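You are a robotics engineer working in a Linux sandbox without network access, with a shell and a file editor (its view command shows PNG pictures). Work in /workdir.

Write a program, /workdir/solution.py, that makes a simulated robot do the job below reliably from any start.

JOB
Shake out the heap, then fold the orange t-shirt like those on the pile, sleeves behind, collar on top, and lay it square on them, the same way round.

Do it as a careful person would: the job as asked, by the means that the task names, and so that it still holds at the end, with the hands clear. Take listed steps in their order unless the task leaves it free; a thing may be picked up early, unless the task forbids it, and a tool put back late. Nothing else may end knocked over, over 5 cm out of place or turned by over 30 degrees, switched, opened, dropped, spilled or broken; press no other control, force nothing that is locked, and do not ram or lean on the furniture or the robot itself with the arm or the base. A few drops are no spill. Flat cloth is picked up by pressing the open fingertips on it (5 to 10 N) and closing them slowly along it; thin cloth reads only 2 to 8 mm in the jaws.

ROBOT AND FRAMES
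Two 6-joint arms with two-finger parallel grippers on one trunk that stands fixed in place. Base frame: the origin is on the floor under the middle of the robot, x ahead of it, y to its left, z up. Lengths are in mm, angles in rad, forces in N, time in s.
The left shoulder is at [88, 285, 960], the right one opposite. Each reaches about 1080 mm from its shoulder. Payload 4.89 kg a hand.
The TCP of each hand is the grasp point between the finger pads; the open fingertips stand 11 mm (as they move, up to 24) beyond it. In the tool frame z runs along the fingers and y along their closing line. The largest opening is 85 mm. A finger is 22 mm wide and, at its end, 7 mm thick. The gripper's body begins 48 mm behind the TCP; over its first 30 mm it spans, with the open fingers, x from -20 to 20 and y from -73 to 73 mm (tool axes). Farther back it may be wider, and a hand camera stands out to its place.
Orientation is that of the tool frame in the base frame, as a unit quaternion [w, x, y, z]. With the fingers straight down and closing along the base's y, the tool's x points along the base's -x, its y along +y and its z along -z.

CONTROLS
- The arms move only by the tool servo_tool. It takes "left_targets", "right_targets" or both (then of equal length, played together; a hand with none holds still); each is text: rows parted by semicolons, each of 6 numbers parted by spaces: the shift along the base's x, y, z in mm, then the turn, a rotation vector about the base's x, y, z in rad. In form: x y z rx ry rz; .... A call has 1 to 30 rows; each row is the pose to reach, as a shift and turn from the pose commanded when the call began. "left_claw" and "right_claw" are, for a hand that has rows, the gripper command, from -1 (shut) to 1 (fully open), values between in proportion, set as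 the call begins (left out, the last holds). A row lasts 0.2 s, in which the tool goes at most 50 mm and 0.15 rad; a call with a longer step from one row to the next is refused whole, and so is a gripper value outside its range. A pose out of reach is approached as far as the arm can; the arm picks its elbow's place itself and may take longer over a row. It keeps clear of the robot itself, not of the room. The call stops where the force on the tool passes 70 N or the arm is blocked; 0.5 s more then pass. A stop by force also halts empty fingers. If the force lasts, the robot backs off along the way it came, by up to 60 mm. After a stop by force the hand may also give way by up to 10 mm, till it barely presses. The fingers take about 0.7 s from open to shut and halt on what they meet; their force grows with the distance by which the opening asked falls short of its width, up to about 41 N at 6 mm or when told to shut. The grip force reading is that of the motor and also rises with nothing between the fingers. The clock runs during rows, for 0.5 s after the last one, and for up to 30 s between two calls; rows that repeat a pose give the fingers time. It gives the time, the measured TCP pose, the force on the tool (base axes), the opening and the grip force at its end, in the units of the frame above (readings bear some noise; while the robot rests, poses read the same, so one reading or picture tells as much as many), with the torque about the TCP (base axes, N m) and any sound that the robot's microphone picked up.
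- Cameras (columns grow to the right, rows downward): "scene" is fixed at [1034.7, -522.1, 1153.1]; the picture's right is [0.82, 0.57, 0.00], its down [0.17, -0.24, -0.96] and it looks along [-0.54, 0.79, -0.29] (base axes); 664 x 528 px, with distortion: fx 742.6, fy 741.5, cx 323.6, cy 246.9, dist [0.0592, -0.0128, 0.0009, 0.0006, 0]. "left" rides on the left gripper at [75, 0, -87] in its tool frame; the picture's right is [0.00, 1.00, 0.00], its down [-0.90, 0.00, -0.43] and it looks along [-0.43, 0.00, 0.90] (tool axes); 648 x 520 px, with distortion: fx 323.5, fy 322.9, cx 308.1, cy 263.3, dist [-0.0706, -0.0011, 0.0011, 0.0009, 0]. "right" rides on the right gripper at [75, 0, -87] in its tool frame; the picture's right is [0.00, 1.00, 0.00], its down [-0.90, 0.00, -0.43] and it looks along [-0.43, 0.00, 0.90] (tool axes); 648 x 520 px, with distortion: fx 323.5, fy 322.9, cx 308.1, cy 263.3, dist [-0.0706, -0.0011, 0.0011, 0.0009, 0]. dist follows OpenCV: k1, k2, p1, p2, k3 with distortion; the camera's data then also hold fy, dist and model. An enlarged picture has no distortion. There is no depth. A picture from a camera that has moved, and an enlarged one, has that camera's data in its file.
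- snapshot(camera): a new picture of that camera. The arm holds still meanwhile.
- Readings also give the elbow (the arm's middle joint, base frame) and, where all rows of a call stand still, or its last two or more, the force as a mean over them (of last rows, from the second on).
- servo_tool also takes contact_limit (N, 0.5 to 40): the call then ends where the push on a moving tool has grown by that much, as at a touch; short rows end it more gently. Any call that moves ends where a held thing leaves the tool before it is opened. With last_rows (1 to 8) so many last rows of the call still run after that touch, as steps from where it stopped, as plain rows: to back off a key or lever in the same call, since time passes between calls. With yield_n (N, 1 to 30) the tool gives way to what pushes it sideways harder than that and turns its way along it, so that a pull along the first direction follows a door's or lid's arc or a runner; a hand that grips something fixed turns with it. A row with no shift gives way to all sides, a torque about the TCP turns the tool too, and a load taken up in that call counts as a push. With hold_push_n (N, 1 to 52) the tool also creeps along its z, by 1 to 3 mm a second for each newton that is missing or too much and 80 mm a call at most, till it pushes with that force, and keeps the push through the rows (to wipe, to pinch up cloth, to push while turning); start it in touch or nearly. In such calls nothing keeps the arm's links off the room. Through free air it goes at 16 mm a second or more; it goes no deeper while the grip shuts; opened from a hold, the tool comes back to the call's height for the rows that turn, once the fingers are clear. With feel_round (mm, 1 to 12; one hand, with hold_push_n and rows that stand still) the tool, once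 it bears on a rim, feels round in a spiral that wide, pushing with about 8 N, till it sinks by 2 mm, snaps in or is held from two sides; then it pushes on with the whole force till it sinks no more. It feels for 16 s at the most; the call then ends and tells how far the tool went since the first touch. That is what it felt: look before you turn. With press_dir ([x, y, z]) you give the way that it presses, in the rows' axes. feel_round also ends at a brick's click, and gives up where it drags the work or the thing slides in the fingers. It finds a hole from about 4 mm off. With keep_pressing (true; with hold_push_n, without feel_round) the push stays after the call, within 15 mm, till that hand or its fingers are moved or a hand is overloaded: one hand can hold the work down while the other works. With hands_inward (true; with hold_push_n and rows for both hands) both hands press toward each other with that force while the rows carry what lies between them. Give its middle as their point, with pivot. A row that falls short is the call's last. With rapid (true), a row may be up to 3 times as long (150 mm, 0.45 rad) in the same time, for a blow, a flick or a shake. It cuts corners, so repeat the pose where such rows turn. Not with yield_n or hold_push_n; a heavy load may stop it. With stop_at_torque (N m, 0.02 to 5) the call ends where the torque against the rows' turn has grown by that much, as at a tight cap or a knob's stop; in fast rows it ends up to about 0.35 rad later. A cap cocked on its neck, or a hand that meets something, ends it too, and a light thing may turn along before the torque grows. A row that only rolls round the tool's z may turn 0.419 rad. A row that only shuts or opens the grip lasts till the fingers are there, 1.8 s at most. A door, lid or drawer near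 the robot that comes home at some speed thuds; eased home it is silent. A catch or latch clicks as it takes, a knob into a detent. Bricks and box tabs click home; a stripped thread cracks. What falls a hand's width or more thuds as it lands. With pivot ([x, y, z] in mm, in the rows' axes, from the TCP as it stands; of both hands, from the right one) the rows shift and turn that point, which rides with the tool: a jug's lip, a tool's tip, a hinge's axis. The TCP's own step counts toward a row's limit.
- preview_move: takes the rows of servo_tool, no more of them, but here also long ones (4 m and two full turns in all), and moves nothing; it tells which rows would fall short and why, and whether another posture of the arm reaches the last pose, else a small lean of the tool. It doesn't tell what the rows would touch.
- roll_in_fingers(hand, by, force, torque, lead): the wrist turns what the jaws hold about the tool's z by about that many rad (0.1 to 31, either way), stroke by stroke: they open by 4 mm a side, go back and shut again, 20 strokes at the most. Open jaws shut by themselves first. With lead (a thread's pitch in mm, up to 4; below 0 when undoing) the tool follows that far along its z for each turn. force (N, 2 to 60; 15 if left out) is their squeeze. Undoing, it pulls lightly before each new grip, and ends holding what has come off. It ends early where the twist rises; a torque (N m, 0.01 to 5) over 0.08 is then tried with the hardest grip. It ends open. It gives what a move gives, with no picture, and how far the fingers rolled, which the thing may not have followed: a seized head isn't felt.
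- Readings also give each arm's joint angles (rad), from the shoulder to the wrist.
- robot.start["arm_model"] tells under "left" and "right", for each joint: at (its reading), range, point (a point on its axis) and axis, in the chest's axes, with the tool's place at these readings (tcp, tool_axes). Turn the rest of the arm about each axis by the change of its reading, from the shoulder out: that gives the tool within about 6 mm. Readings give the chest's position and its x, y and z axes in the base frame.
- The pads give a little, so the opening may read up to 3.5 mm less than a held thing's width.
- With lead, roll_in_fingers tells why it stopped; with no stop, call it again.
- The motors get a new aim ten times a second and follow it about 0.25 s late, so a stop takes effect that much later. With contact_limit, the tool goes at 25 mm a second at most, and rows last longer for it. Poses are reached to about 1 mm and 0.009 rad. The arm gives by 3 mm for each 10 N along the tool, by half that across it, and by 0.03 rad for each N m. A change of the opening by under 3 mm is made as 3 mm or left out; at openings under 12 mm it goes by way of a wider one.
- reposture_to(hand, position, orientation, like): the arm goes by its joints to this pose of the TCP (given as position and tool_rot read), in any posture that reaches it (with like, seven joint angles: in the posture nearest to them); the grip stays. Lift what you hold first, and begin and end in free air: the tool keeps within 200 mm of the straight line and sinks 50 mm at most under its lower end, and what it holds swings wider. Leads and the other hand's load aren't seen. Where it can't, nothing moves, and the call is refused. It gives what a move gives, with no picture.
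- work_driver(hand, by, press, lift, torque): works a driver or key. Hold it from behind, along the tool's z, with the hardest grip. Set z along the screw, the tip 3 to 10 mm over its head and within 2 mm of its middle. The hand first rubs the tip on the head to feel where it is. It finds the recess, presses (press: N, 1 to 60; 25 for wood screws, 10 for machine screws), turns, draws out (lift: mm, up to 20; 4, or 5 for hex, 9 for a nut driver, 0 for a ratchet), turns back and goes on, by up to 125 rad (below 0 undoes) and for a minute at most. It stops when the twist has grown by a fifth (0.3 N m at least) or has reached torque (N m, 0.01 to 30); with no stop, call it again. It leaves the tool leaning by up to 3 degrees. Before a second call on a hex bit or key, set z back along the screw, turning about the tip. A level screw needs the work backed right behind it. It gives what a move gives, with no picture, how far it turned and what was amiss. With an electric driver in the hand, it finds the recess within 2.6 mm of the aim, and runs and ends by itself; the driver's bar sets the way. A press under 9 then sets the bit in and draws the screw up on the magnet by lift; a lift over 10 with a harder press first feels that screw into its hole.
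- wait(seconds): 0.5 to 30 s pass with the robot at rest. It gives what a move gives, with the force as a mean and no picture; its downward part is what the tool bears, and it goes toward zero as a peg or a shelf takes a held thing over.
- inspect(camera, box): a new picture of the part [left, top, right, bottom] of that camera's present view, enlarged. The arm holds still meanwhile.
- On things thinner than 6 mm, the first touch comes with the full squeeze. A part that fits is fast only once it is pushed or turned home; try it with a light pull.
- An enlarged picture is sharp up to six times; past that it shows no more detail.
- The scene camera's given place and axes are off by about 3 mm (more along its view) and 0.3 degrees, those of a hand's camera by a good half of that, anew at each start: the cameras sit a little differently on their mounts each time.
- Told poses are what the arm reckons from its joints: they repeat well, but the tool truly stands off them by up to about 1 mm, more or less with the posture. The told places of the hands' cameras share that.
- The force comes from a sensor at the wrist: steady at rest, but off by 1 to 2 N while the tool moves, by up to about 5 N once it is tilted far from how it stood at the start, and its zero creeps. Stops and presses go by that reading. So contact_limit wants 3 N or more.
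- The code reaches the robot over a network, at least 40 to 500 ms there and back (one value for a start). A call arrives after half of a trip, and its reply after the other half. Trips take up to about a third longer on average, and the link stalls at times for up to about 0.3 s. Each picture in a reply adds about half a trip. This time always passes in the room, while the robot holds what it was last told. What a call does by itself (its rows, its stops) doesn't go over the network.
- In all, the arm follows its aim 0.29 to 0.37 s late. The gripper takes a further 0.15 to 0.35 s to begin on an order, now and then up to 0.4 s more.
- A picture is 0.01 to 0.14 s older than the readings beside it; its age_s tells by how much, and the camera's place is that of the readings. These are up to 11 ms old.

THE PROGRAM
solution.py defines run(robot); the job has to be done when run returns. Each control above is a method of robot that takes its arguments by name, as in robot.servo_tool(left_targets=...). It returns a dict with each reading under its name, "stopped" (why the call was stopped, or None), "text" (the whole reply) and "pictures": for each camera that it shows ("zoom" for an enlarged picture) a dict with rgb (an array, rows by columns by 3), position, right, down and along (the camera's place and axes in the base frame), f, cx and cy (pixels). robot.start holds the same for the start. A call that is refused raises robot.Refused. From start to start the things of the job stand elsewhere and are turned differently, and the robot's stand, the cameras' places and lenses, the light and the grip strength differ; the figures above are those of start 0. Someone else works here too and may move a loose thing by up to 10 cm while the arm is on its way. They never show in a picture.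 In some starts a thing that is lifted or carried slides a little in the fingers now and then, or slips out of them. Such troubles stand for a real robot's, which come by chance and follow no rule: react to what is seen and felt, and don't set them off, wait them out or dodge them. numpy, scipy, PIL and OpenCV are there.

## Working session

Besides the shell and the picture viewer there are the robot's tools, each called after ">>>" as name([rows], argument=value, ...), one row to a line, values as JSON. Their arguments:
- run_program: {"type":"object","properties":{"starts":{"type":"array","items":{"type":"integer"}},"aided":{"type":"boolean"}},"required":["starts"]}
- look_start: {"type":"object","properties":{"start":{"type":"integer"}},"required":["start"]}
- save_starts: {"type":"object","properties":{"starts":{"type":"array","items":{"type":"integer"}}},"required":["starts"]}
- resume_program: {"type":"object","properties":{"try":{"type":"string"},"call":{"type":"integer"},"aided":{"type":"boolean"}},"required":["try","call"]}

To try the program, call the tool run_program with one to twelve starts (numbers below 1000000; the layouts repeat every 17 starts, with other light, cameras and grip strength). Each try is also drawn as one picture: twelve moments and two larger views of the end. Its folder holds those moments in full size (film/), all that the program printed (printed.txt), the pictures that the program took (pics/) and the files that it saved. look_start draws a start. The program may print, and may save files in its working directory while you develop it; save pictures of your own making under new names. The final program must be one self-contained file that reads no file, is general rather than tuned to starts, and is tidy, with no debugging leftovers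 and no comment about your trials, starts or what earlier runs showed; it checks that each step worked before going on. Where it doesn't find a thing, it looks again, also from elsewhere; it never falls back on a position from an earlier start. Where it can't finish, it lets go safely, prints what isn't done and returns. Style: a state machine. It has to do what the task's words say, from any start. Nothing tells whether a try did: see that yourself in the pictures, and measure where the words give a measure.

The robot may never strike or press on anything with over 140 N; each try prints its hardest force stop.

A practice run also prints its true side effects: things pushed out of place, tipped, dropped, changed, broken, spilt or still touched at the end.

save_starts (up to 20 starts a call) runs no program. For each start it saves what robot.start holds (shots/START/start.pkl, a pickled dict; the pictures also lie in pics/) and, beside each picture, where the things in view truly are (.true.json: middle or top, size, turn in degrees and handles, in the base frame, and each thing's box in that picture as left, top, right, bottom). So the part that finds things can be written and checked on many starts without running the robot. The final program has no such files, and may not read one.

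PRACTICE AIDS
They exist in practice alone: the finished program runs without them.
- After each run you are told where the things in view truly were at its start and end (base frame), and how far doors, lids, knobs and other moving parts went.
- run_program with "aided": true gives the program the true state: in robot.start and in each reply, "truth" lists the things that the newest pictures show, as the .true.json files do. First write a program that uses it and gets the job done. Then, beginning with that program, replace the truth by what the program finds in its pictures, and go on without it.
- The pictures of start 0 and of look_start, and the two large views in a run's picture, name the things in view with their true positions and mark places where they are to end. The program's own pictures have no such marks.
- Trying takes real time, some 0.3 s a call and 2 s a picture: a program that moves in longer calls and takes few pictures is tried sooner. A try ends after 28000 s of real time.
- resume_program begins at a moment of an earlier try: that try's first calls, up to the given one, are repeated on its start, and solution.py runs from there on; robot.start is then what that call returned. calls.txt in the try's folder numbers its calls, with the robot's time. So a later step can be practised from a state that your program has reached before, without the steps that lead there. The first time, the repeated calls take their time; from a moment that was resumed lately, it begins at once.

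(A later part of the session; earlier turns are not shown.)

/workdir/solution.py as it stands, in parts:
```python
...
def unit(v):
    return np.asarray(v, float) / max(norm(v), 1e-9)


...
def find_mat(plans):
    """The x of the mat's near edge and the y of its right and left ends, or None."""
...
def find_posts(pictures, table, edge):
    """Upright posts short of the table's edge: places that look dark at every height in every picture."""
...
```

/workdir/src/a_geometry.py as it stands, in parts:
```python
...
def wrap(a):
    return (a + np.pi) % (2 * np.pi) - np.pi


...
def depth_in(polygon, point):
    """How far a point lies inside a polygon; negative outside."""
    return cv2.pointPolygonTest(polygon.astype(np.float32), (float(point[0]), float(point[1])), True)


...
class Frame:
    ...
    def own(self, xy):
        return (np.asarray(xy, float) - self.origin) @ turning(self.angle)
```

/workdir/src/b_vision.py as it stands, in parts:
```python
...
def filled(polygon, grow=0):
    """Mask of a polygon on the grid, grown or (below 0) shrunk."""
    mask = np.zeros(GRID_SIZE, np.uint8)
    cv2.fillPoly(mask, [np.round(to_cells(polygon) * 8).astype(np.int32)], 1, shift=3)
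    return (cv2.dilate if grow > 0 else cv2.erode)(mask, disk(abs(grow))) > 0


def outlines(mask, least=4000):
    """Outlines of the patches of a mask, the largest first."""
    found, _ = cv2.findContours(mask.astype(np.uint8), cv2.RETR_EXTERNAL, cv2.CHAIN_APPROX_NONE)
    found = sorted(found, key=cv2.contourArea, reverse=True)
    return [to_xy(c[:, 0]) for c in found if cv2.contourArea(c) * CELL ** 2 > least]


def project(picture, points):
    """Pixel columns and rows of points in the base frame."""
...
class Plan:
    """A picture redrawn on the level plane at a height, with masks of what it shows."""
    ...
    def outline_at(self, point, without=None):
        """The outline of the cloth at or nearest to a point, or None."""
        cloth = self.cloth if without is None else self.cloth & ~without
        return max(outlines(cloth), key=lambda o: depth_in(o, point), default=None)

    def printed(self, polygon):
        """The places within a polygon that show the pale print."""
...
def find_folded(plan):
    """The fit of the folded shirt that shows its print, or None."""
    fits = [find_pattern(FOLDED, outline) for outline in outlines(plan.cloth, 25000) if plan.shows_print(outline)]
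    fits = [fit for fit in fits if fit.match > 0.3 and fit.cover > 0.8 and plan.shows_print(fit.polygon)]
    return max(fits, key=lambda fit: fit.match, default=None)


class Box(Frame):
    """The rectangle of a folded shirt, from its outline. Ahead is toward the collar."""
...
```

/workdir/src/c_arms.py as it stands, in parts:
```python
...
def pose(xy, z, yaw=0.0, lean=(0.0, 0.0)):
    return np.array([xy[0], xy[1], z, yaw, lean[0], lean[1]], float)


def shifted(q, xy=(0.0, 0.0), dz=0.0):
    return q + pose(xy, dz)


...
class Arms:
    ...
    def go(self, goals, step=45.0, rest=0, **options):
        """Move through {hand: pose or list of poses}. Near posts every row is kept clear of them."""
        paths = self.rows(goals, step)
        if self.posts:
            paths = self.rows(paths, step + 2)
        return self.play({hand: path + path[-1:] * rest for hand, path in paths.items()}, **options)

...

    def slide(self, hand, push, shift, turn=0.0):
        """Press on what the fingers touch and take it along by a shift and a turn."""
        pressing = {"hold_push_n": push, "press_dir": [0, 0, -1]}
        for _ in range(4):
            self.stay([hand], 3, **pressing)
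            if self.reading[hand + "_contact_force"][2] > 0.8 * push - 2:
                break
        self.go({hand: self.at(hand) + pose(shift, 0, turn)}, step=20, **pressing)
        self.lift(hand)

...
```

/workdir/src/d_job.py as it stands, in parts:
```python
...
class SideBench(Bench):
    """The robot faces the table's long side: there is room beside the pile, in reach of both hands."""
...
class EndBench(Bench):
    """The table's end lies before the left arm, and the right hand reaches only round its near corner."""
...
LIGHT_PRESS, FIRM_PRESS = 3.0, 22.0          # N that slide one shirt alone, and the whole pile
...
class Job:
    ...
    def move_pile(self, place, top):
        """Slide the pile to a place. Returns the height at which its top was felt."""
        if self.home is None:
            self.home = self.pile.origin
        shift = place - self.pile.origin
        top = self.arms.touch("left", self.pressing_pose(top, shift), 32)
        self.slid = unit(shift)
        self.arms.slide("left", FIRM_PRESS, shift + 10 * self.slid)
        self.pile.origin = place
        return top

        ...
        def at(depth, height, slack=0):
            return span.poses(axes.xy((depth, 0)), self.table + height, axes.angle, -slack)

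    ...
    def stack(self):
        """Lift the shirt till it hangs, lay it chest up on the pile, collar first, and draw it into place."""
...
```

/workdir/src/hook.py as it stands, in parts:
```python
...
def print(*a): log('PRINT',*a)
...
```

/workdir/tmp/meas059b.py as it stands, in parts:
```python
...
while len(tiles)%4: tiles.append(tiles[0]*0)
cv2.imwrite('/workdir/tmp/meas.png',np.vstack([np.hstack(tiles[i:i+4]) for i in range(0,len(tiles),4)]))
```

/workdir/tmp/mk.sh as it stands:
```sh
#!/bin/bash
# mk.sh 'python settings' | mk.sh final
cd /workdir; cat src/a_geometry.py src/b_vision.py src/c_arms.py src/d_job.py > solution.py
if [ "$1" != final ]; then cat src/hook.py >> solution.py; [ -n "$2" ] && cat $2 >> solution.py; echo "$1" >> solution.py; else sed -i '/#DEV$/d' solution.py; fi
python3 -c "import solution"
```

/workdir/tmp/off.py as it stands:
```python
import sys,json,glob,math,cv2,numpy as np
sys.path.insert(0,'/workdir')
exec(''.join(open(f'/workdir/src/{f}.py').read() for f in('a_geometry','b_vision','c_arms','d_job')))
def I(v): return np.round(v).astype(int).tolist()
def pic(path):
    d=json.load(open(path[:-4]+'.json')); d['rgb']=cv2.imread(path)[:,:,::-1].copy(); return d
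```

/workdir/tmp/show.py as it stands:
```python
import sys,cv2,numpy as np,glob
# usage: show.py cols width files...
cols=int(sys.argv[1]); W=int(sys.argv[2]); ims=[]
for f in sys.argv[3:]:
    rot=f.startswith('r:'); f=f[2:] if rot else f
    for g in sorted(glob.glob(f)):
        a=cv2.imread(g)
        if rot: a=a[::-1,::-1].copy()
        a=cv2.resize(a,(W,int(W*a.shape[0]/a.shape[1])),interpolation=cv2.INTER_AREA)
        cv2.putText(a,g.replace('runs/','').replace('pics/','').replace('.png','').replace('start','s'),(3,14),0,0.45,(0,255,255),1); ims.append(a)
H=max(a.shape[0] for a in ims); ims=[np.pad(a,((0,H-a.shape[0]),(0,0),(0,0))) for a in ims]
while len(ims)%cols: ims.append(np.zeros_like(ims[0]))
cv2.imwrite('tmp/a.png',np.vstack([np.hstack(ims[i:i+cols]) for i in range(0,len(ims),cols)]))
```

```bash
cd /workdir; cat > tmp/shear.py <<'EOF'
import sys
exec(open('/workdir/tmp/off.py').read())
for d in sorted(glob.glob(f'/workdir/runs/{sys.argv[1]}_*')):
    fs=sorted(glob.glob(d+'/pics/*.png'))[-4:]
    pile_p,pk,st,fin=[pic(f) for f in fs]
    plan=Plan(pile_p,760); fit=find_folded(plan)
    o=outlines(plan.cloth&filled(fit.polygon,40))[0]; pile=Box(o,fit.angle)
    if pile.own(plan.printed(fit.polygon).mean(0))[0]>0: pile=Box(o,fit.angle+np.pi)
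    pp=pile.own(plan.printed(o).mean(0))
    pl=Plan(st,783); o2=pl.outline_at(pile.origin); b=Box(o2,pile.angle)
    pf=Plan(fin,783); o3=max(outlines(pf.cloth),key=len); b3=Box(o3,pile.angle)
    print(d[-3:],'pile ang %.0f'%np.degrees(pile.angle),'pile print',I(pp),'slide own',I(b.own(b3.origin)),'turn %.1f'%np.degrees(b3.angle-b.angle),'print before',I(b.own(pl.printed(o2).mean(0))),'after',I(b3.own(pf.printed(o3).mean(0))),'size',I(b.size),I(b3.size))
EOF
python3 tmp/shear.py 059; python3 tmp/show.py 3 640 runs/059_start173/pics/1[1-6]*.png; ls runs/059_start173/pics/*.png
```

```text
118 pile ang 19 pile print [-49, 0] slide own [135, 281] turn -0.2 print before [-39, 6] after [-38, 10] size [230, 186] [231, 187]
119 pile ang 2 pile print [-50, 0] slide own [147, 237] turn -0.3 print before [-37, -1] after [-37, 0] size [239, 193] [242, 189]
120 pile ang -0 pile print [-48, 1] slide own [110, 407] turn -0.2 print before [-39, 5] after [-41, 5] size [236, 188] [238, 187]
121 pile ang 18 pile print [-50, 0] slide own [169, 240] turn -1.0 print before [-29, 0] after [-36, 2] size [226, 189] [230, 186]
123 pile ang 26 pile print [-47, 0] slide own [286, 237] turn -0.2 print before [-36, 14] after [-41, 8] size [225, 193] [227, 190]
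124 pile ang 5 pile print [-49, 0] slide own [150, 263] turn -0.3 print before [-40, -1] after [-39, 2] size [228, 192] [232, 190]
126 pile ang -31 pile print [-47, 1] slide own [-165, 396] turn 0.1 print before [-38, -9] after [-39, -7] size [233, 193] [235, 191]
127 pile ang 10 pile print [-48, -1] slide own [196, 223] turn -0.8 print before [-29, -5] after [-39, -3] size [221, 183] [226, 182]
128 pile ang 3 pile print [-48, 1] slide own [66, 392] turn -0.3 print before [-41, -4] after [-43, -3] size [226, 193] [229, 192]
129 pile ang -18 pile print [-50, 0] slide own [1, 423] turn -0.5 print before [-40, -15] after [-41, -13] size [230, 179] [231, 179]
173 pile ang 90 pile print [-49, 0] slide own [-21, -41] turn -0.7 print before [-42, -3] after [-42, -9] size [228, 183] [225, 189]
176 pile ang 100 pile print [-50, 0] slide own [59, -28] turn -0.5 print before [-37, 8] after [-35, 6] size [232, 180] [235, 180]
runs/059_start173/pics/000_left.png
runs/059_start173/pics/000_right.png
runs/059_start173/pics/000_scene.png
runs/059_start173/pics/002_left.png
runs/059_start173/pics/003_right.png
runs/059_start173/pics/005_left.png
runs/059_start173/pics/006_right.png
runs/059_start173/pics/009_left.png
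runs/059_start173/pics/014_left.png
runs/059_start173/pics/021_left.png
runs/059_start173/pics/031_left.png
runs/059_start173/pics/035_left.png
runs/059_start173/pics/049_zoom.png
runs/059_start173/pics/066_zoom.png
runs/059_start173/pics/081_zoom.png
runs/059_start173/pics/083_zoom.png
runs/059_start173/pics/094_zoom.png
runs/059_start173/pics/105_zoom.png
runs/059_start173/pics/112_left.png
runs/059_start173/pics/113_right.png
runs/059_start173/pics/119_left.png
runs/059_start173/pics/129_left.png
runs/059_start173/pics/131_left.png
runs/059_start173/pics/140_left.png
runs/059_start173/pics/143_left.png
runs/059_start173/pics/157_left.png
runs/059_start173/pics/164_left.png
```

View /workdir/tmp/a.png

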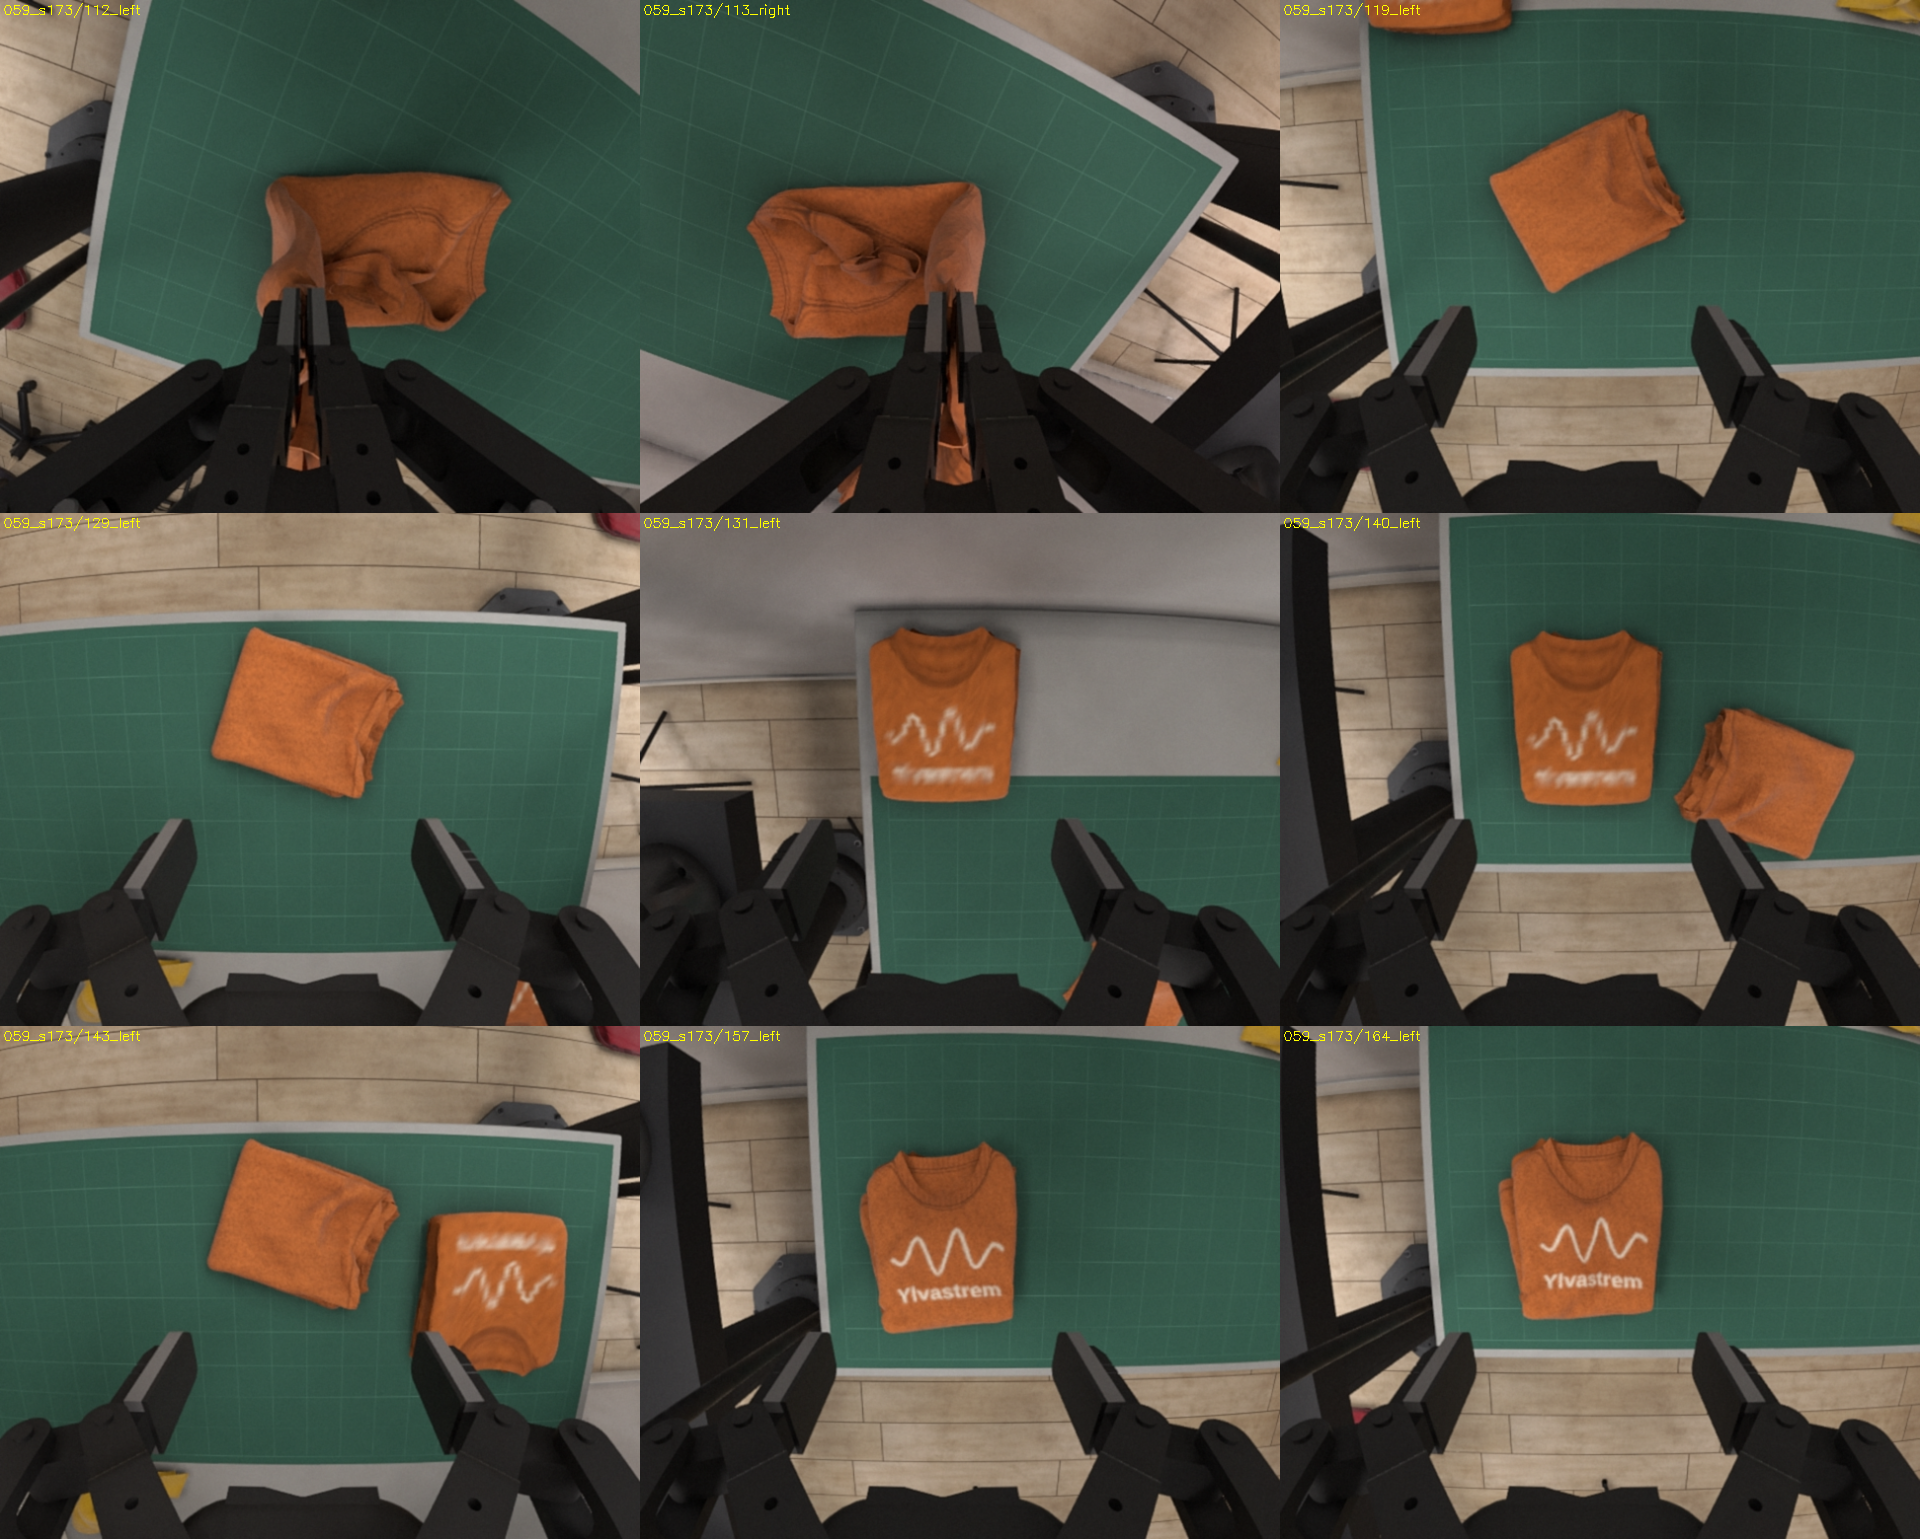

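```bash
cd /workdir; ls runs | sed 's/_start.*//' | sort | uniq -c | tail -14; for r in 052 053 054 055 056 057 058; do echo "run $r"; for d in runs/${r}_*; do echo -n "${d##*start}:$(tail -1 $d/log.txt 2>/dev/null| cut -c1-20) "; done; echo; done; cat > tmp/meas2.py <<'EOF'
import sys
exec(open('/workdir/tmp/off.py').read())
for d in sorted(sum((glob.glob(f'/workdir/runs/{r}_*') for r in sys.argv[1:]),[])):
  try:
    fs=sorted(glob.glob(d+'/pics/*.png'))[-4:]
    pile_p,pk,st,fin=[pic(f) for f in fs]
    plan=Plan(pile_p,760); fit=find_folded(plan)
    o=outlines(plan.cloth&filled(fit.polygon,40))[0]; pile=Box(o,fit.angle)
    if pile.own(plan.printed(fit.polygon).mean(0))[0]>0: pile=Box(o,fit.angle+np.pi)
    pl=Plan(st,783); o2=pl.outline_at(pile.origin); b=Box(o2,pile.angle); own=pile.own(o2)
    pf=Plan(fin,783); o3=max(outlines(pf.cloth),key=len); b3=Box(o3,pile.angle)
    back=lambda s:-np.median(own[(own[:,0]<-90)&(np.abs(own[:,1]-s*55)<15),0])-pile.length/2
    print(d[13:],'ang %4.0f'%np.degrees(pile.angle),'stack',I(b.size),'off',I(pile.own(b.origin)),'turn %.1f'%np.degrees(wrap(b.angle-pile.angle)),'backL/R',I([back(1),back(-1)]),
      'F/B/L/R',I([own[:,0].max()-pile.length/2,-own[:,0].min()-pile.length/2,own[:,1].max()-pile.width/2,-own[:,1].min()-pile.width/2]),
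      'print',I(pile.own(pl.printed(o2).mean(0))),'| final',I(b3.size),'out %.0f'%b3.sticks_out)
  except Exception as e: print(d[13:],'n/a')
EOF
python3 tmp/meas2.py 052 053 054 055 056 057 058 059
```

```text
      4 046
      1 047
      9 048
      1 049
      6 050
     12 051
     12 052
     12 053
      1 054
      1 055
      1 056
     12 057
      1 058
     12 059
run 052
54:stop at pick_up 71:stop at shake_out 74:stop at draw_out 80:stop at judge 81:stop at pick_up 82:stop at judge 83:stop at shake_out 84:stop at judge 86:stop at judge 87:stop at shake_out 92:stop at shake_out 94:stop at shake_out 
run 053
100:PRINT Done: the shir 101:PRINT Done: the shir 102:PRINT Done: the shir 103:PRINT Done: the shir 104:PRINT Done: the shir 105:PRINT Done: the shir 106:PRINT Done: the shir 107:PRINT Done: the shir 108:PRINT Done: the shir 109:PRINT Done: the shir 110:PRINT Done: the shir 111:PRINT Done: the shir 
run 054
108:stop at return_stack 
run 055
108:stop at return_stack 
run 056
108:stop at return_stack 
run 057
112:PRINT Done: the shir 113:PRINT Done: the shir 114:PRINT Done: the shir 115:PRINT Done: the shir 116:PRINT Done: the shir 117:PRINT Done: the shir 122:PRINT Done: the shir 125:stop at turn_shirt 139:PRINT Done: the shir 142:PRINT Done: the shir 156:PRINT Done: the shir 159:PRINT Done: the shir 
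run 058
125:stop at turn_shirt 
/052_start54 n/a
/052_start71 n/a
/052_start74 ang   98 stack [207, 165] off [-16, 4] turn 0.3 backL/R [8, 11] F/B/L/R [-21, 14, 6, -6] print [-52, 4] | final [352, 365] out 90
/052_start80 n/a
/052_start81 n/a
/052_start82 ang    4 stack [258, 300] off [-17, 34] turn -9.6 backL/R [43, 38] F/B/L/R [20, 56, 229, 19] print [-103, 147] | final [139, 355] out 46
/052_start83 n/a
/052_start84 n/a
/052_start86 n/a
/052_start87 n/a
/052_start92 n/a
/052_start94 n/a
/053_start100 ang   15 stack [219, 192] off [-1, -3] turn 0.2 backL/R [1, 1] F/B/L/R [-2, 2, 7, 13] print [-49, -5] | final [220, 190] out 4
/053_start101 ang   19 stack [230, 198] off [3, 8] turn 1.5 backL/R [1, 0] F/B/L/R [7, 5, 24, 5] print [-32, 16] | final [231, 195] out 5
/053_start102 ang    2 stack [224, 195] off [4, -2] turn 0.4 backL/R [-2, -6] F/B/L/R [5, -1, 11, 14] print [-36, -3] | final [226, 193] out 5
/053_start103 ang    0 stack [225, 200] off [0, -6] turn 0.9 backL/R [3, 0] F/B/L/R [3, 5, 8, 20] print [-51, -9] | final [224, 198] out 2
/053_start104 ang   18 stack [221, 196] off [-4, 1] turn 0.4 backL/R [4, 0] F/B/L/R [-4, 5, 16, 15] print [-45, 11] | final [222, 196] out 8
/053_start105 ang   90 stack [235, 195] off [5, 4] turn 0.3 backL/R [1, 2] F/B/L/R [13, 4, 16, 8] print [-36, -10] | final [236, 194] out 4
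/053_start106 ang   26 stack [219, 183] off [2, -5] turn 0.4 backL/R [-3, -4] F/B/L/R [2, 0, 3, 13] print [-42, -11] | final [220, 181] out 4
/053_start107 ang    4 stack [219, 189] off [-4, 3] turn 2.3 backL/R [6, 1] F/B/L/R [-6, 6, 15, 7] print [-50, 3] | final [219, 187] out 5
/053_start108 ang  100 stack [226, 198] off [7, 5] turn 0.2 backL/R [-2, -7] F/B/L/R [11, -1, 22, 12] print [-26, -3] | final [225, 196] out 8
/053_start109 ang  -31 stack [219, 192] off [6, -3] turn 2.1 backL/R [-2, -7] F/B/L/R [8, 0, 14, 15] print [-38, -14] | final [220, 190] out 6
/053_start110 ang   10 stack [226, 194] off [-1, 2] turn 0.2 backL/R [3, 2] F/B/L/R [3, 5, 15, 10] print [-42, -1] | final [229, 191] out 5
/053_start111 ang    3 stack [220, 186] off [7, 0] turn 0.6 backL/R [-5, -7] F/B/L/R [8, -4, 8, 8] print [-34, 7] | final [219, 183] out 4
/054_start108 ang   96 stack [234, 281] off [3, 0] turn 0.5 backL/R [-5, -19] F/B/L/R [0, 0, 44, 39] print [-39, 27] | final [228, 198] out 8
/055_start108 ang   96 stack [231, 284] off [4, 2] turn 1.4 backL/R [-6, -18] F/B/L/R [1, -2, 41, 40] print [-40, 24] | final [228, 199] out 7
/056_start108 ang   96 stack [233, 281] off [3, 0] turn 0.1 backL/R [-5, -18] F/B/L/R [-1, -2, 42, 40] print [-40, 26] | final [227, 197] out 11
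/057_start112 ang  -18 stack [228, 184] off [-3, -1] turn 0.0 backL/R [9, 7] F/B/L/R [2, 11, 13, 10] print [-39, 0] | final [227, 180] out 7
/057_start113 ang   25 stack [224, 185] off [-6, 1] turn 1.5 backL/R [13, 3] F/B/L/R [-4, 15, 11, 7] print [-47, 5] | final [227, 183] out 4
/057_start114 ang   -8 stack [232, 193] off [1, 1] turn -0.7 backL/R [4, 3] F/B/L/R [7, 8, 13, 11] print [-40, 6] | final [235, 191] out 6
/057_start115 ang    8 stack [219, 190] off [-6, -1] turn -1.3 backL/R [6, 5] F/B/L/R [-6, 7, 12, 13] print [-47, -1] | final [221, 187] out 7
/057_start116 ang    5 stack [224, 179] off [-4, 3] turn -0.1 backL/R [7, 5] F/B/L/R [0, 10, 10, 6] print [-40, 9] | final [227, 181] out 8
/057_start117 ang   14 stack [225, 188] off [-7, 3] turn 0.2 backL/R [10, 6] F/B/L/R [-5, 12, 9, 8] print [-48, 3] | final [228, 186] out 4
/057_start122 ang   90 stack [228, 192] off [-7, 3] turn 4.2 backL/R [15, 6] F/B/L/R [-3, 17, 20, 7] print [-45, 6] | final [228, 193] out 7
/057_start125 n/a
/057_start139 ang   91 stack [233, 194] off [-4, 1] turn 1.1 backL/R [12, 11] F/B/L/R [5, 14, 14, 13] print [-46, 3] | final [232, 192] out 5
/057_start142 ang  100 stack [225, 181] off [-13, 6] turn 3.6 backL/R [23, 12] F/B/L/R [-4, 26, 17, -1] print [-57, 1] | final [226, 181] out 6
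/057_start156 ang   91 stack [229, 193] off [-7, 1] turn 1.4 backL/R [14, 11] F/B/L/R [-1, 16, 18, 11] print [-42, -10] | final [231, 192] out 7
/057_start159 ang  100 stack [234, 187] off [-7, 3] turn 1.8 backL/R [16, 11] F/B/L/R [4, 17, 12, 7] print [-43, -4] | final [233, 185] out 7
/058_start125 n/a
/059_start118 ang   19 stack [230, 186] off [-7, 3] turn 0.8 backL/R [14, 9] F/B/L/R [-3, 15, 11, 4] print [-46, 8] | final [231, 187] out 2
/059_start119 ang    2 stack [239, 193] off [-3, -1] turn -0.4 backL/R [11, 9] F/B/L/R [6, 12, 12, 10] print [-40, -2] | final [242, 189] out 5
/059_start120 ang   -0 stack [236, 188] off [0, 2] turn 0.7 backL/R [10, 6] F/B/L/R [7, 10, 10, 6] print [-39, 6] | final [238, 187] out 4
/059_start121 ang   18 stack [226, 189] off [-7, 3] turn 2.5 backL/R [11, 8] F/B/L/R [-4, 12, 17, 5] print [-36, 3] | final [230, 186] out 7
/059_start123 ang   26 stack [225, 193] off [-6, -3] turn -0.4 backL/R [9, 7] F/B/L/R [-2, 11, 9, 14] print [-42, 11] | final [227, 190] out 5
/059_start124 ang    5 stack [228, 192] off [-4, 0] turn 1.0 backL/R [9, 5] F/B/L/R [1, 9, 13, 12] print [-43, -2] | final [232, 190] out 6
/059_start126 ang  -31 stack [233, 193] off [-4, -3] turn -0.8 backL/R [10, 11] F/B/L/R [2, 13, 11, 17] print [-42, -11] | final [235, 191] out 9
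/059_start127 ang   10 stack [221, 183] off [-6, 4] turn 0.4 backL/R [9, 6] F/B/L/R [-3, 10, 13, 5] print [-35, -1] | final [226, 182] out 5
/059_start128 ang    3 stack [226, 193] off [-2, -3] turn -0.5 backL/R [5, 3] F/B/L/R [2, 7, 10, 15] print [-43, -7] | final [229, 192] out 7
/059_start129 ang  -18 stack [230, 179] off [-2, 4] turn 2.2 backL/R [9, 7] F/B/L/R [5, 10, 13, -1] print [-42, -13] | final [231, 179] out 6
/059_start173 ang   90 stack [228, 183] off [-12, 3] turn 4.6 backL/R [24, 12] F/B/L/R [-2, 24, 18, 0] print [-53, -3] | final [225, 189] out 9
/059_start176 ang  100 stack [232, 180] off [-10, 4] turn 1.1 backL/R [18, 14] F/B/L/R [-3, 21, 10, 3] print [-47, 12] | final [235, 180] out 6
```

```bash
cd /workdir; grep -n snapshot runs/059_start173/calls.txt | tail -9; cat > tmp/exp_shear.py <<'EOF'
import json as _json
def _pic(path):
    d=_json.load(open(path[:-4]+'.json')); d['rgb']=cv2.imread(path)[:,:,::-1].copy(); return d
def _setup(job,D):
    import glob
    fs=sorted(glob.glob(D+'/pics/*.png')); a=job.arms
    if 'left_position' not in a.reading: a.reading=a.robot.wait(seconds=0.5)
    n=6 if 'zoom' in fs[8] else 4
    pics=[_pic(f) for f in fs[3:7] if 1]
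    near,right,left=job.mat=find_mat([Plan(p,730) for p in pics])
    if right>-150:
        job.bench=EndBench(near,right); a.posts,a.leftmost=find_posts(pics[-2:],730,near-20),left+130
    else: job.bench=SideBench(near,right,max([f for f in (find_folded(Plan(p,752)) for p in pics) if f],key=lambda f:f.match))
    plan=Plan(_pic(fs[-4]),760); fit=find_folded(plan)
    o=outlines(plan.cloth&filled(fit.polygon,40))[0]; pile=Box(o,fit.angle)
    if pile.own(plan.printed(fit.polygon).mean(0))[0]>0: pile=Box(o,fit.angle+np.pi)
    job.pile=pile; job.size=pile.size; job.on_pile=job.fetched=True
    job.home=Box(max(outlines(Plan(_pic(fs[-1]),783).cloth),key=len),pile.angle).origin
def EXTRA(job,state):
    _setup(job,SRC); return job.check_stack
EOF
python3 - <<'EOF'
import re
p='/workdir/src/c_arms.py'; s=open(p).read()
old='''    def slide(self, hand, push, shift, turn=0.0):
        """Press on what the fingers touch and take it along by a shift and a turn."""
'''
new='''    def slide(self, hand, push, shift, turn=0.0, ease=0.0):
        """Press on what the fingers touch, take it along by a shift and a turn, and ease back a little."""
'''
assert old in s; s=s.replace(old,new)
old='''        self.go({hand: self.at(hand) + pose(shift, 0, turn)}, step=20, **pressing)
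'''
new='''        end = self.at(hand) + pose(shift, 0, turn)
        self.go({hand: [end, end, shifted(end, -ease * unit(shift))] if ease else end}, step=20, **pressing)
'''
assert old in s; s=s.replace(old,new); open(p,'w').write(s)
p='/workdir/src/d_job.py'; s=open(p).read()
old='''        self.arms.slide("left", FIRM_PRESS, shift + 10 * self.slid)
'''
new='''        self.arms.slide("left", FIRM_PRESS, shift + 10 * self.slid, ease=EASE)
'''
assert old in s; s=s.replace(old,new); open(p,'w').write(s)
EOF
tmp/mk.sh "SRC='/workdir/runs/059_start173'; EASE=14; STOP={'recover':0,'return_stack':1}" tmp/exp_shear.py; tail -22 solution.py | head -3; sed -n 41,47p solution.py
```

```text
87:87 204.7 s snapshot
88:88 204.8 s snapshot
93:93 214.9 s snapshot
101:101 235.8 s snapshot
103:103 242.4 s snapshot
111:111 261.2 s snapshot
113:113 267.9 s snapshot
125:125 303.2 s snapshot
132:132 317.7 s snapshot
    _flush()
import json as _json
def _pic(path):
def norm(v):
    return float(np.linalg.norm(v))


def unit(v):
    return np.asarray(v, float) / max(norm(v), 1e-9)
```

>>> resume_program(try="059_start173", call=125)

```text
start 173: the program ran to its end; ended at 325 s after 10 calls; force stops 0; side effects: none; picture: runs/060_start173/film.png
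truly, at the start (base frame, mm): orange t-shirt middle [828.0, 271.0, 762.0], its own corners (two of the hem, then the upper outer ends) [[822.0, 192.0, 731.0], [824.0, 265.0, 731.0], [933.0, 306.0, 731.0], [744.0, 228.0, 731.0]], the middle of its top edge [863.0, 351.0, 735.0], 21% lying open; folded orange t-shirt middle [552.0, 276.0, 761.0], turned 0.0 degrees; folded orange t-shirt middle [561.0, 286.0, 740.0], turned -2.0 degrees
truly, at the end (base frame, mm): orange t-shirt middle [545.0, 261.0, 786.0], its own corners (two of the hem, then the upper outer ends) [[494.0, 346.0, 782.0], [603.0, 345.0, 775.0], [546.0, 281.0, 784.0], [506.0, 305.0, 784.0]], the middle of its top edge [554.0, 380.0, 773.0], 28% lying open; folded orange t-shirt middle [549.0, 284.0, 761.0], turned 1.0 degrees; folded orange t-shirt middle [558.0, 292.0, 740.0], turned -1.0 degrees
```

```bash
cd /workdir; cat runs/060_start173/log.txt; cat > tmp/cmp.py <<'EOF'
import sys
exec(open('/workdir/tmp/off.py').read())
# cmp.py angle_deg files...
def rect(p,frame,z,S=1.6,H=150):
    a,b=np.meshgrid(np.arange(H,-H,-1/S),np.arange(H,-H,-1/S),indexing='ij')
    xy=frame.xy(np.stack([a,b],-1)); P=np.concatenate([xy,np.full(xy.shape[:2]+(1,),z)],-1)
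    u,v=project(p,P); return cv2.remap(p['rgb'],u.astype('f4'),v.astype('f4'),cv2.INTER_CUBIC)[:,:,::-1].copy()
tiles=[]
for f in sys.argv[2:]:
    p=pic(f); pf=Plan(p,783); o=max(outlines(pf.cloth),key=lambda o:depth_in(o,p['position'][:2])); b=Box(o,math.radians(float(sys.argv[1])))
    print(f,I(b.origin),I(b.size),'out %.0f'%b.sticks_out,I(b.own(pf.printed(o).mean(0))))
    im=rect(p,b,783); cv2.putText(im,f[5:-9].replace('pics/',''),(4,18),0,0.55,(0,255,255),1)
    for k in range(0,480,16): cv2.line(im,(k,470),(k,480),(255,255,255),1)
    tiles.append(im)
while len(tiles)%4: tiles.append(tiles[0]*0)
cv2.imwrite('/workdir/tmp/meas.png',np.vstack([np.hstack(tiles[i:i+4]) for i in range(0,len(tiles),4)]))
EOF
python3 tmp/cmp.py 92 runs/059_start173/pics/157_left.png runs/059_start173/pics/164_left.png $(ls runs/060_start173/pics/*left.png | tail -1)
```

```text
   fit m0.90 c0.98 o0 a90 [513, 418]
   box [513, 305] [218, 178] a90.3 out4
   box [553, 276] [225, 189] a94.2 out9
== check_stack (after call 0) table 730.0 top 772.0 
1 r838 t305  L[513, 256, 1087] y-1.57 l0.27 F[0, 0, 0] w85.1 R[515, -124, 950] y0.35 l0.00 F[0, 1, 0] w84.7
   box [510, 293] [228, 183] a94.9 out9
PRINT print at -42 -2
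== return_stack (after call 2) table 730.0 top 772.0 
3 r841 t309  L[510, 293, 837] y0.01 l0.00 F[0, 0, 1] w85.1
4 r851 t312 (left hand): the force on the tool changed by as much as was as L[510, 293, 792] y0.01 l0.01 F[0, 0, 3] w85.1
5 r859 t314  L[510, 293, 788] y0.01 l0.01 F[-1, -3, 18] w85.8
6 r872 t315  L[554, 277, 786] y0.01 l0.01 F[8, -2, 17] w88.1
7 r878 t316 (left hand): the held thing left the tool; the commanded pose i L[549, 278, 849] y0.01 l0.00 F[0, 0, 0] w85.1
== check_stack (after call 7) table 730.0 top 772.0 
8 r880 t320  L[552, 226, 1088] y-1.57 l0.27 F[0, 0, 0] w85.1 R[516, -124, 950] y0.35 l0.00 F[0, 0, 1] w84.7
   box [548, 276] [226, 187] a94.0 out9
PRINT print at -39 -7
10 r884 t325  L[406, 586, 950] y0.35 l0.00 F[0, 0, 1] w85.1 R[516, -124, 950] y0.35 l0.00 F[0, 0, 0] w84.7
PRINT Done: the shirt lies folded on the pile.
runs/059_start173/pics/157_left.png [510, 293] [227, 183] out 9 [-42, -2]
runs/059_start173/pics/164_left.png [553, 276] [225, 189] out 9 [-42, -9]
runs/060_start173/pics/168_left.png [548, 276] [224, 186] out 9 [-40, -6]
```

View /workdir/tmp/meas.png

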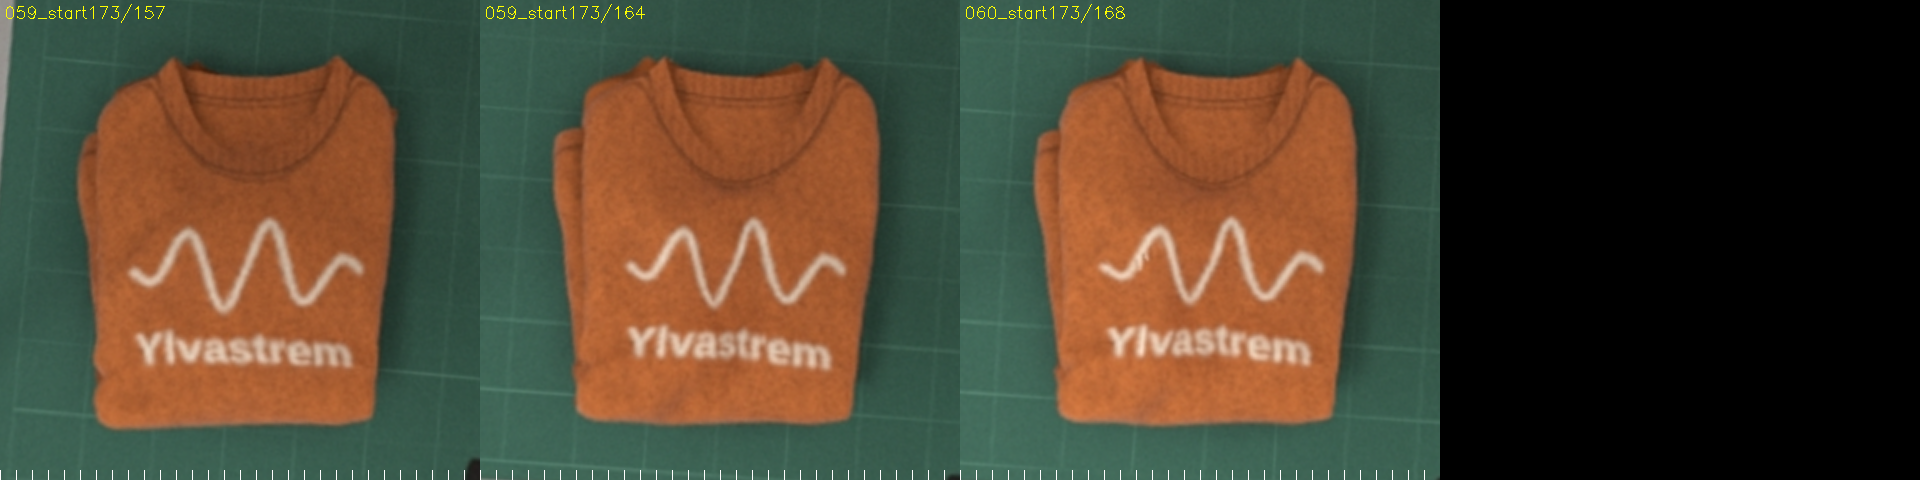

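```bash
cd /workdir; sed -i 's/shift + 10 \* self.slid, ease=EASE/shift + OVER * self.slid, ease=EASE/' src/d_job.py; tmp/mk.sh "SRC='/workdir/runs/059_start173'; EASE=24; OVER=24; STOP={'recover':0,'return_stack':1}" tmp/exp_shear.py
```

```text
(no output)
```

>>> resume_program(try="059_start173", call=125)

```text
start 173: the program ran to its end; ended at 325 s after 10 calls; force stops 0; side effects: none; picture: runs/061_start173/film.png
truly, at the start (base frame, mm): orange t-shirt middle [828.0, 271.0, 762.0], its own corners (two of the hem, then the upper outer ends) [[822.0, 192.0, 731.0], [824.0, 265.0, 731.0], [933.0, 306.0, 731.0], [744.0, 228.0, 731.0]], the middle of its top edge [863.0, 351.0, 735.0], 21% lying open; folded orange t-shirt middle [552.0, 276.0, 761.0], turned 0.0 degrees; folded orange t-shirt middle [561.0, 286.0, 740.0], turned -2.0 degrees
truly, at the end (base frame, mm): orange t-shirt middle [549.0, 258.0, 786.0], its own corners (two of the hem, then the upper outer ends) [[499.0, 344.0, 782.0], [609.0, 342.0, 775.0], [551.0, 278.0, 784.0], [511.0, 303.0, 784.0]], the middle of its top edge [560.0, 378.0, 773.0], 28% lying open; folded orange t-shirt middle [554.0, 282.0, 761.0], turned 1.0 degrees; folded orange t-shirt middle [563.0, 289.0, 740.0], turned -2.0 degrees
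```

```bash
cd /workdir; cat runs/061_start173/log.txt | tail -14; python3 tmp/cmp.py 92 runs/059_start173/pics/157_left.png runs/059_start173/pics/164_left.png $(ls runs/060_start173/pics/*left.png | tail -1) $(ls runs/061_start173/pics/*left.png | tail -1)
```

```text
   box [509, 293] [228, 184] a95.0 out9
PRINT print at -42 -3
== return_stack (after call 2) table 730.0 top 772.0 
3 r8 t309  L[510, 294, 837] y0.00 l0.00 F[0, 0, 1] w85.1
4 r20 t312 (left hand): the force on the tool changed by as much as was as L[510, 293, 792] y0.00 l0.01 F[0, 0, 3] w85.1
5 r29 t314  L[510, 292, 788] y0.00 l0.01 F[-2, -2, 17] w85.8
6 r45 t316  L[557, 275, 786] y0.00 l0.01 F[8, -3, 18] w87.7
7 r51 t317 (left hand): the held thing left the tool; the commanded pose i L[552, 276, 847] y0.00 l0.00 F[0, 0, 0] w85.1
== check_stack (after call 7) table 730.0 top 772.0 
8 r53 t320  L[553, 226, 1088] y-1.57 l0.27 F[0, 0, 0] w85.1 R[516, -124, 950] y0.35 l0.00 F[0, 0, 0] w84.7
   box [553, 274] [226, 188] a93.7 out9
PRINT print at -40 -6
10 r56 t325  L[406, 586, 950] y0.35 l0.00 F[0, -1, 1] w85.1 R[516, -123, 950] y0.35 l0.00 F[0, 0, 0] w84.7
PRINT Done: the shirt lies folded on the pile.
runs/059_start173/pics/157_left.png [510, 293] [227, 183] out 9 [-42, -2]
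runs/059_start173/pics/164_left.png [553, 276] [225, 189] out 9 [-42, -9]
runs/060_start173/pics/168_left.png [548, 276] [224, 186] out 9 [-40, -6]
runs/061_start173/pics/169_left.png [553, 274] [226, 187] out 9 [-40, -6]
```

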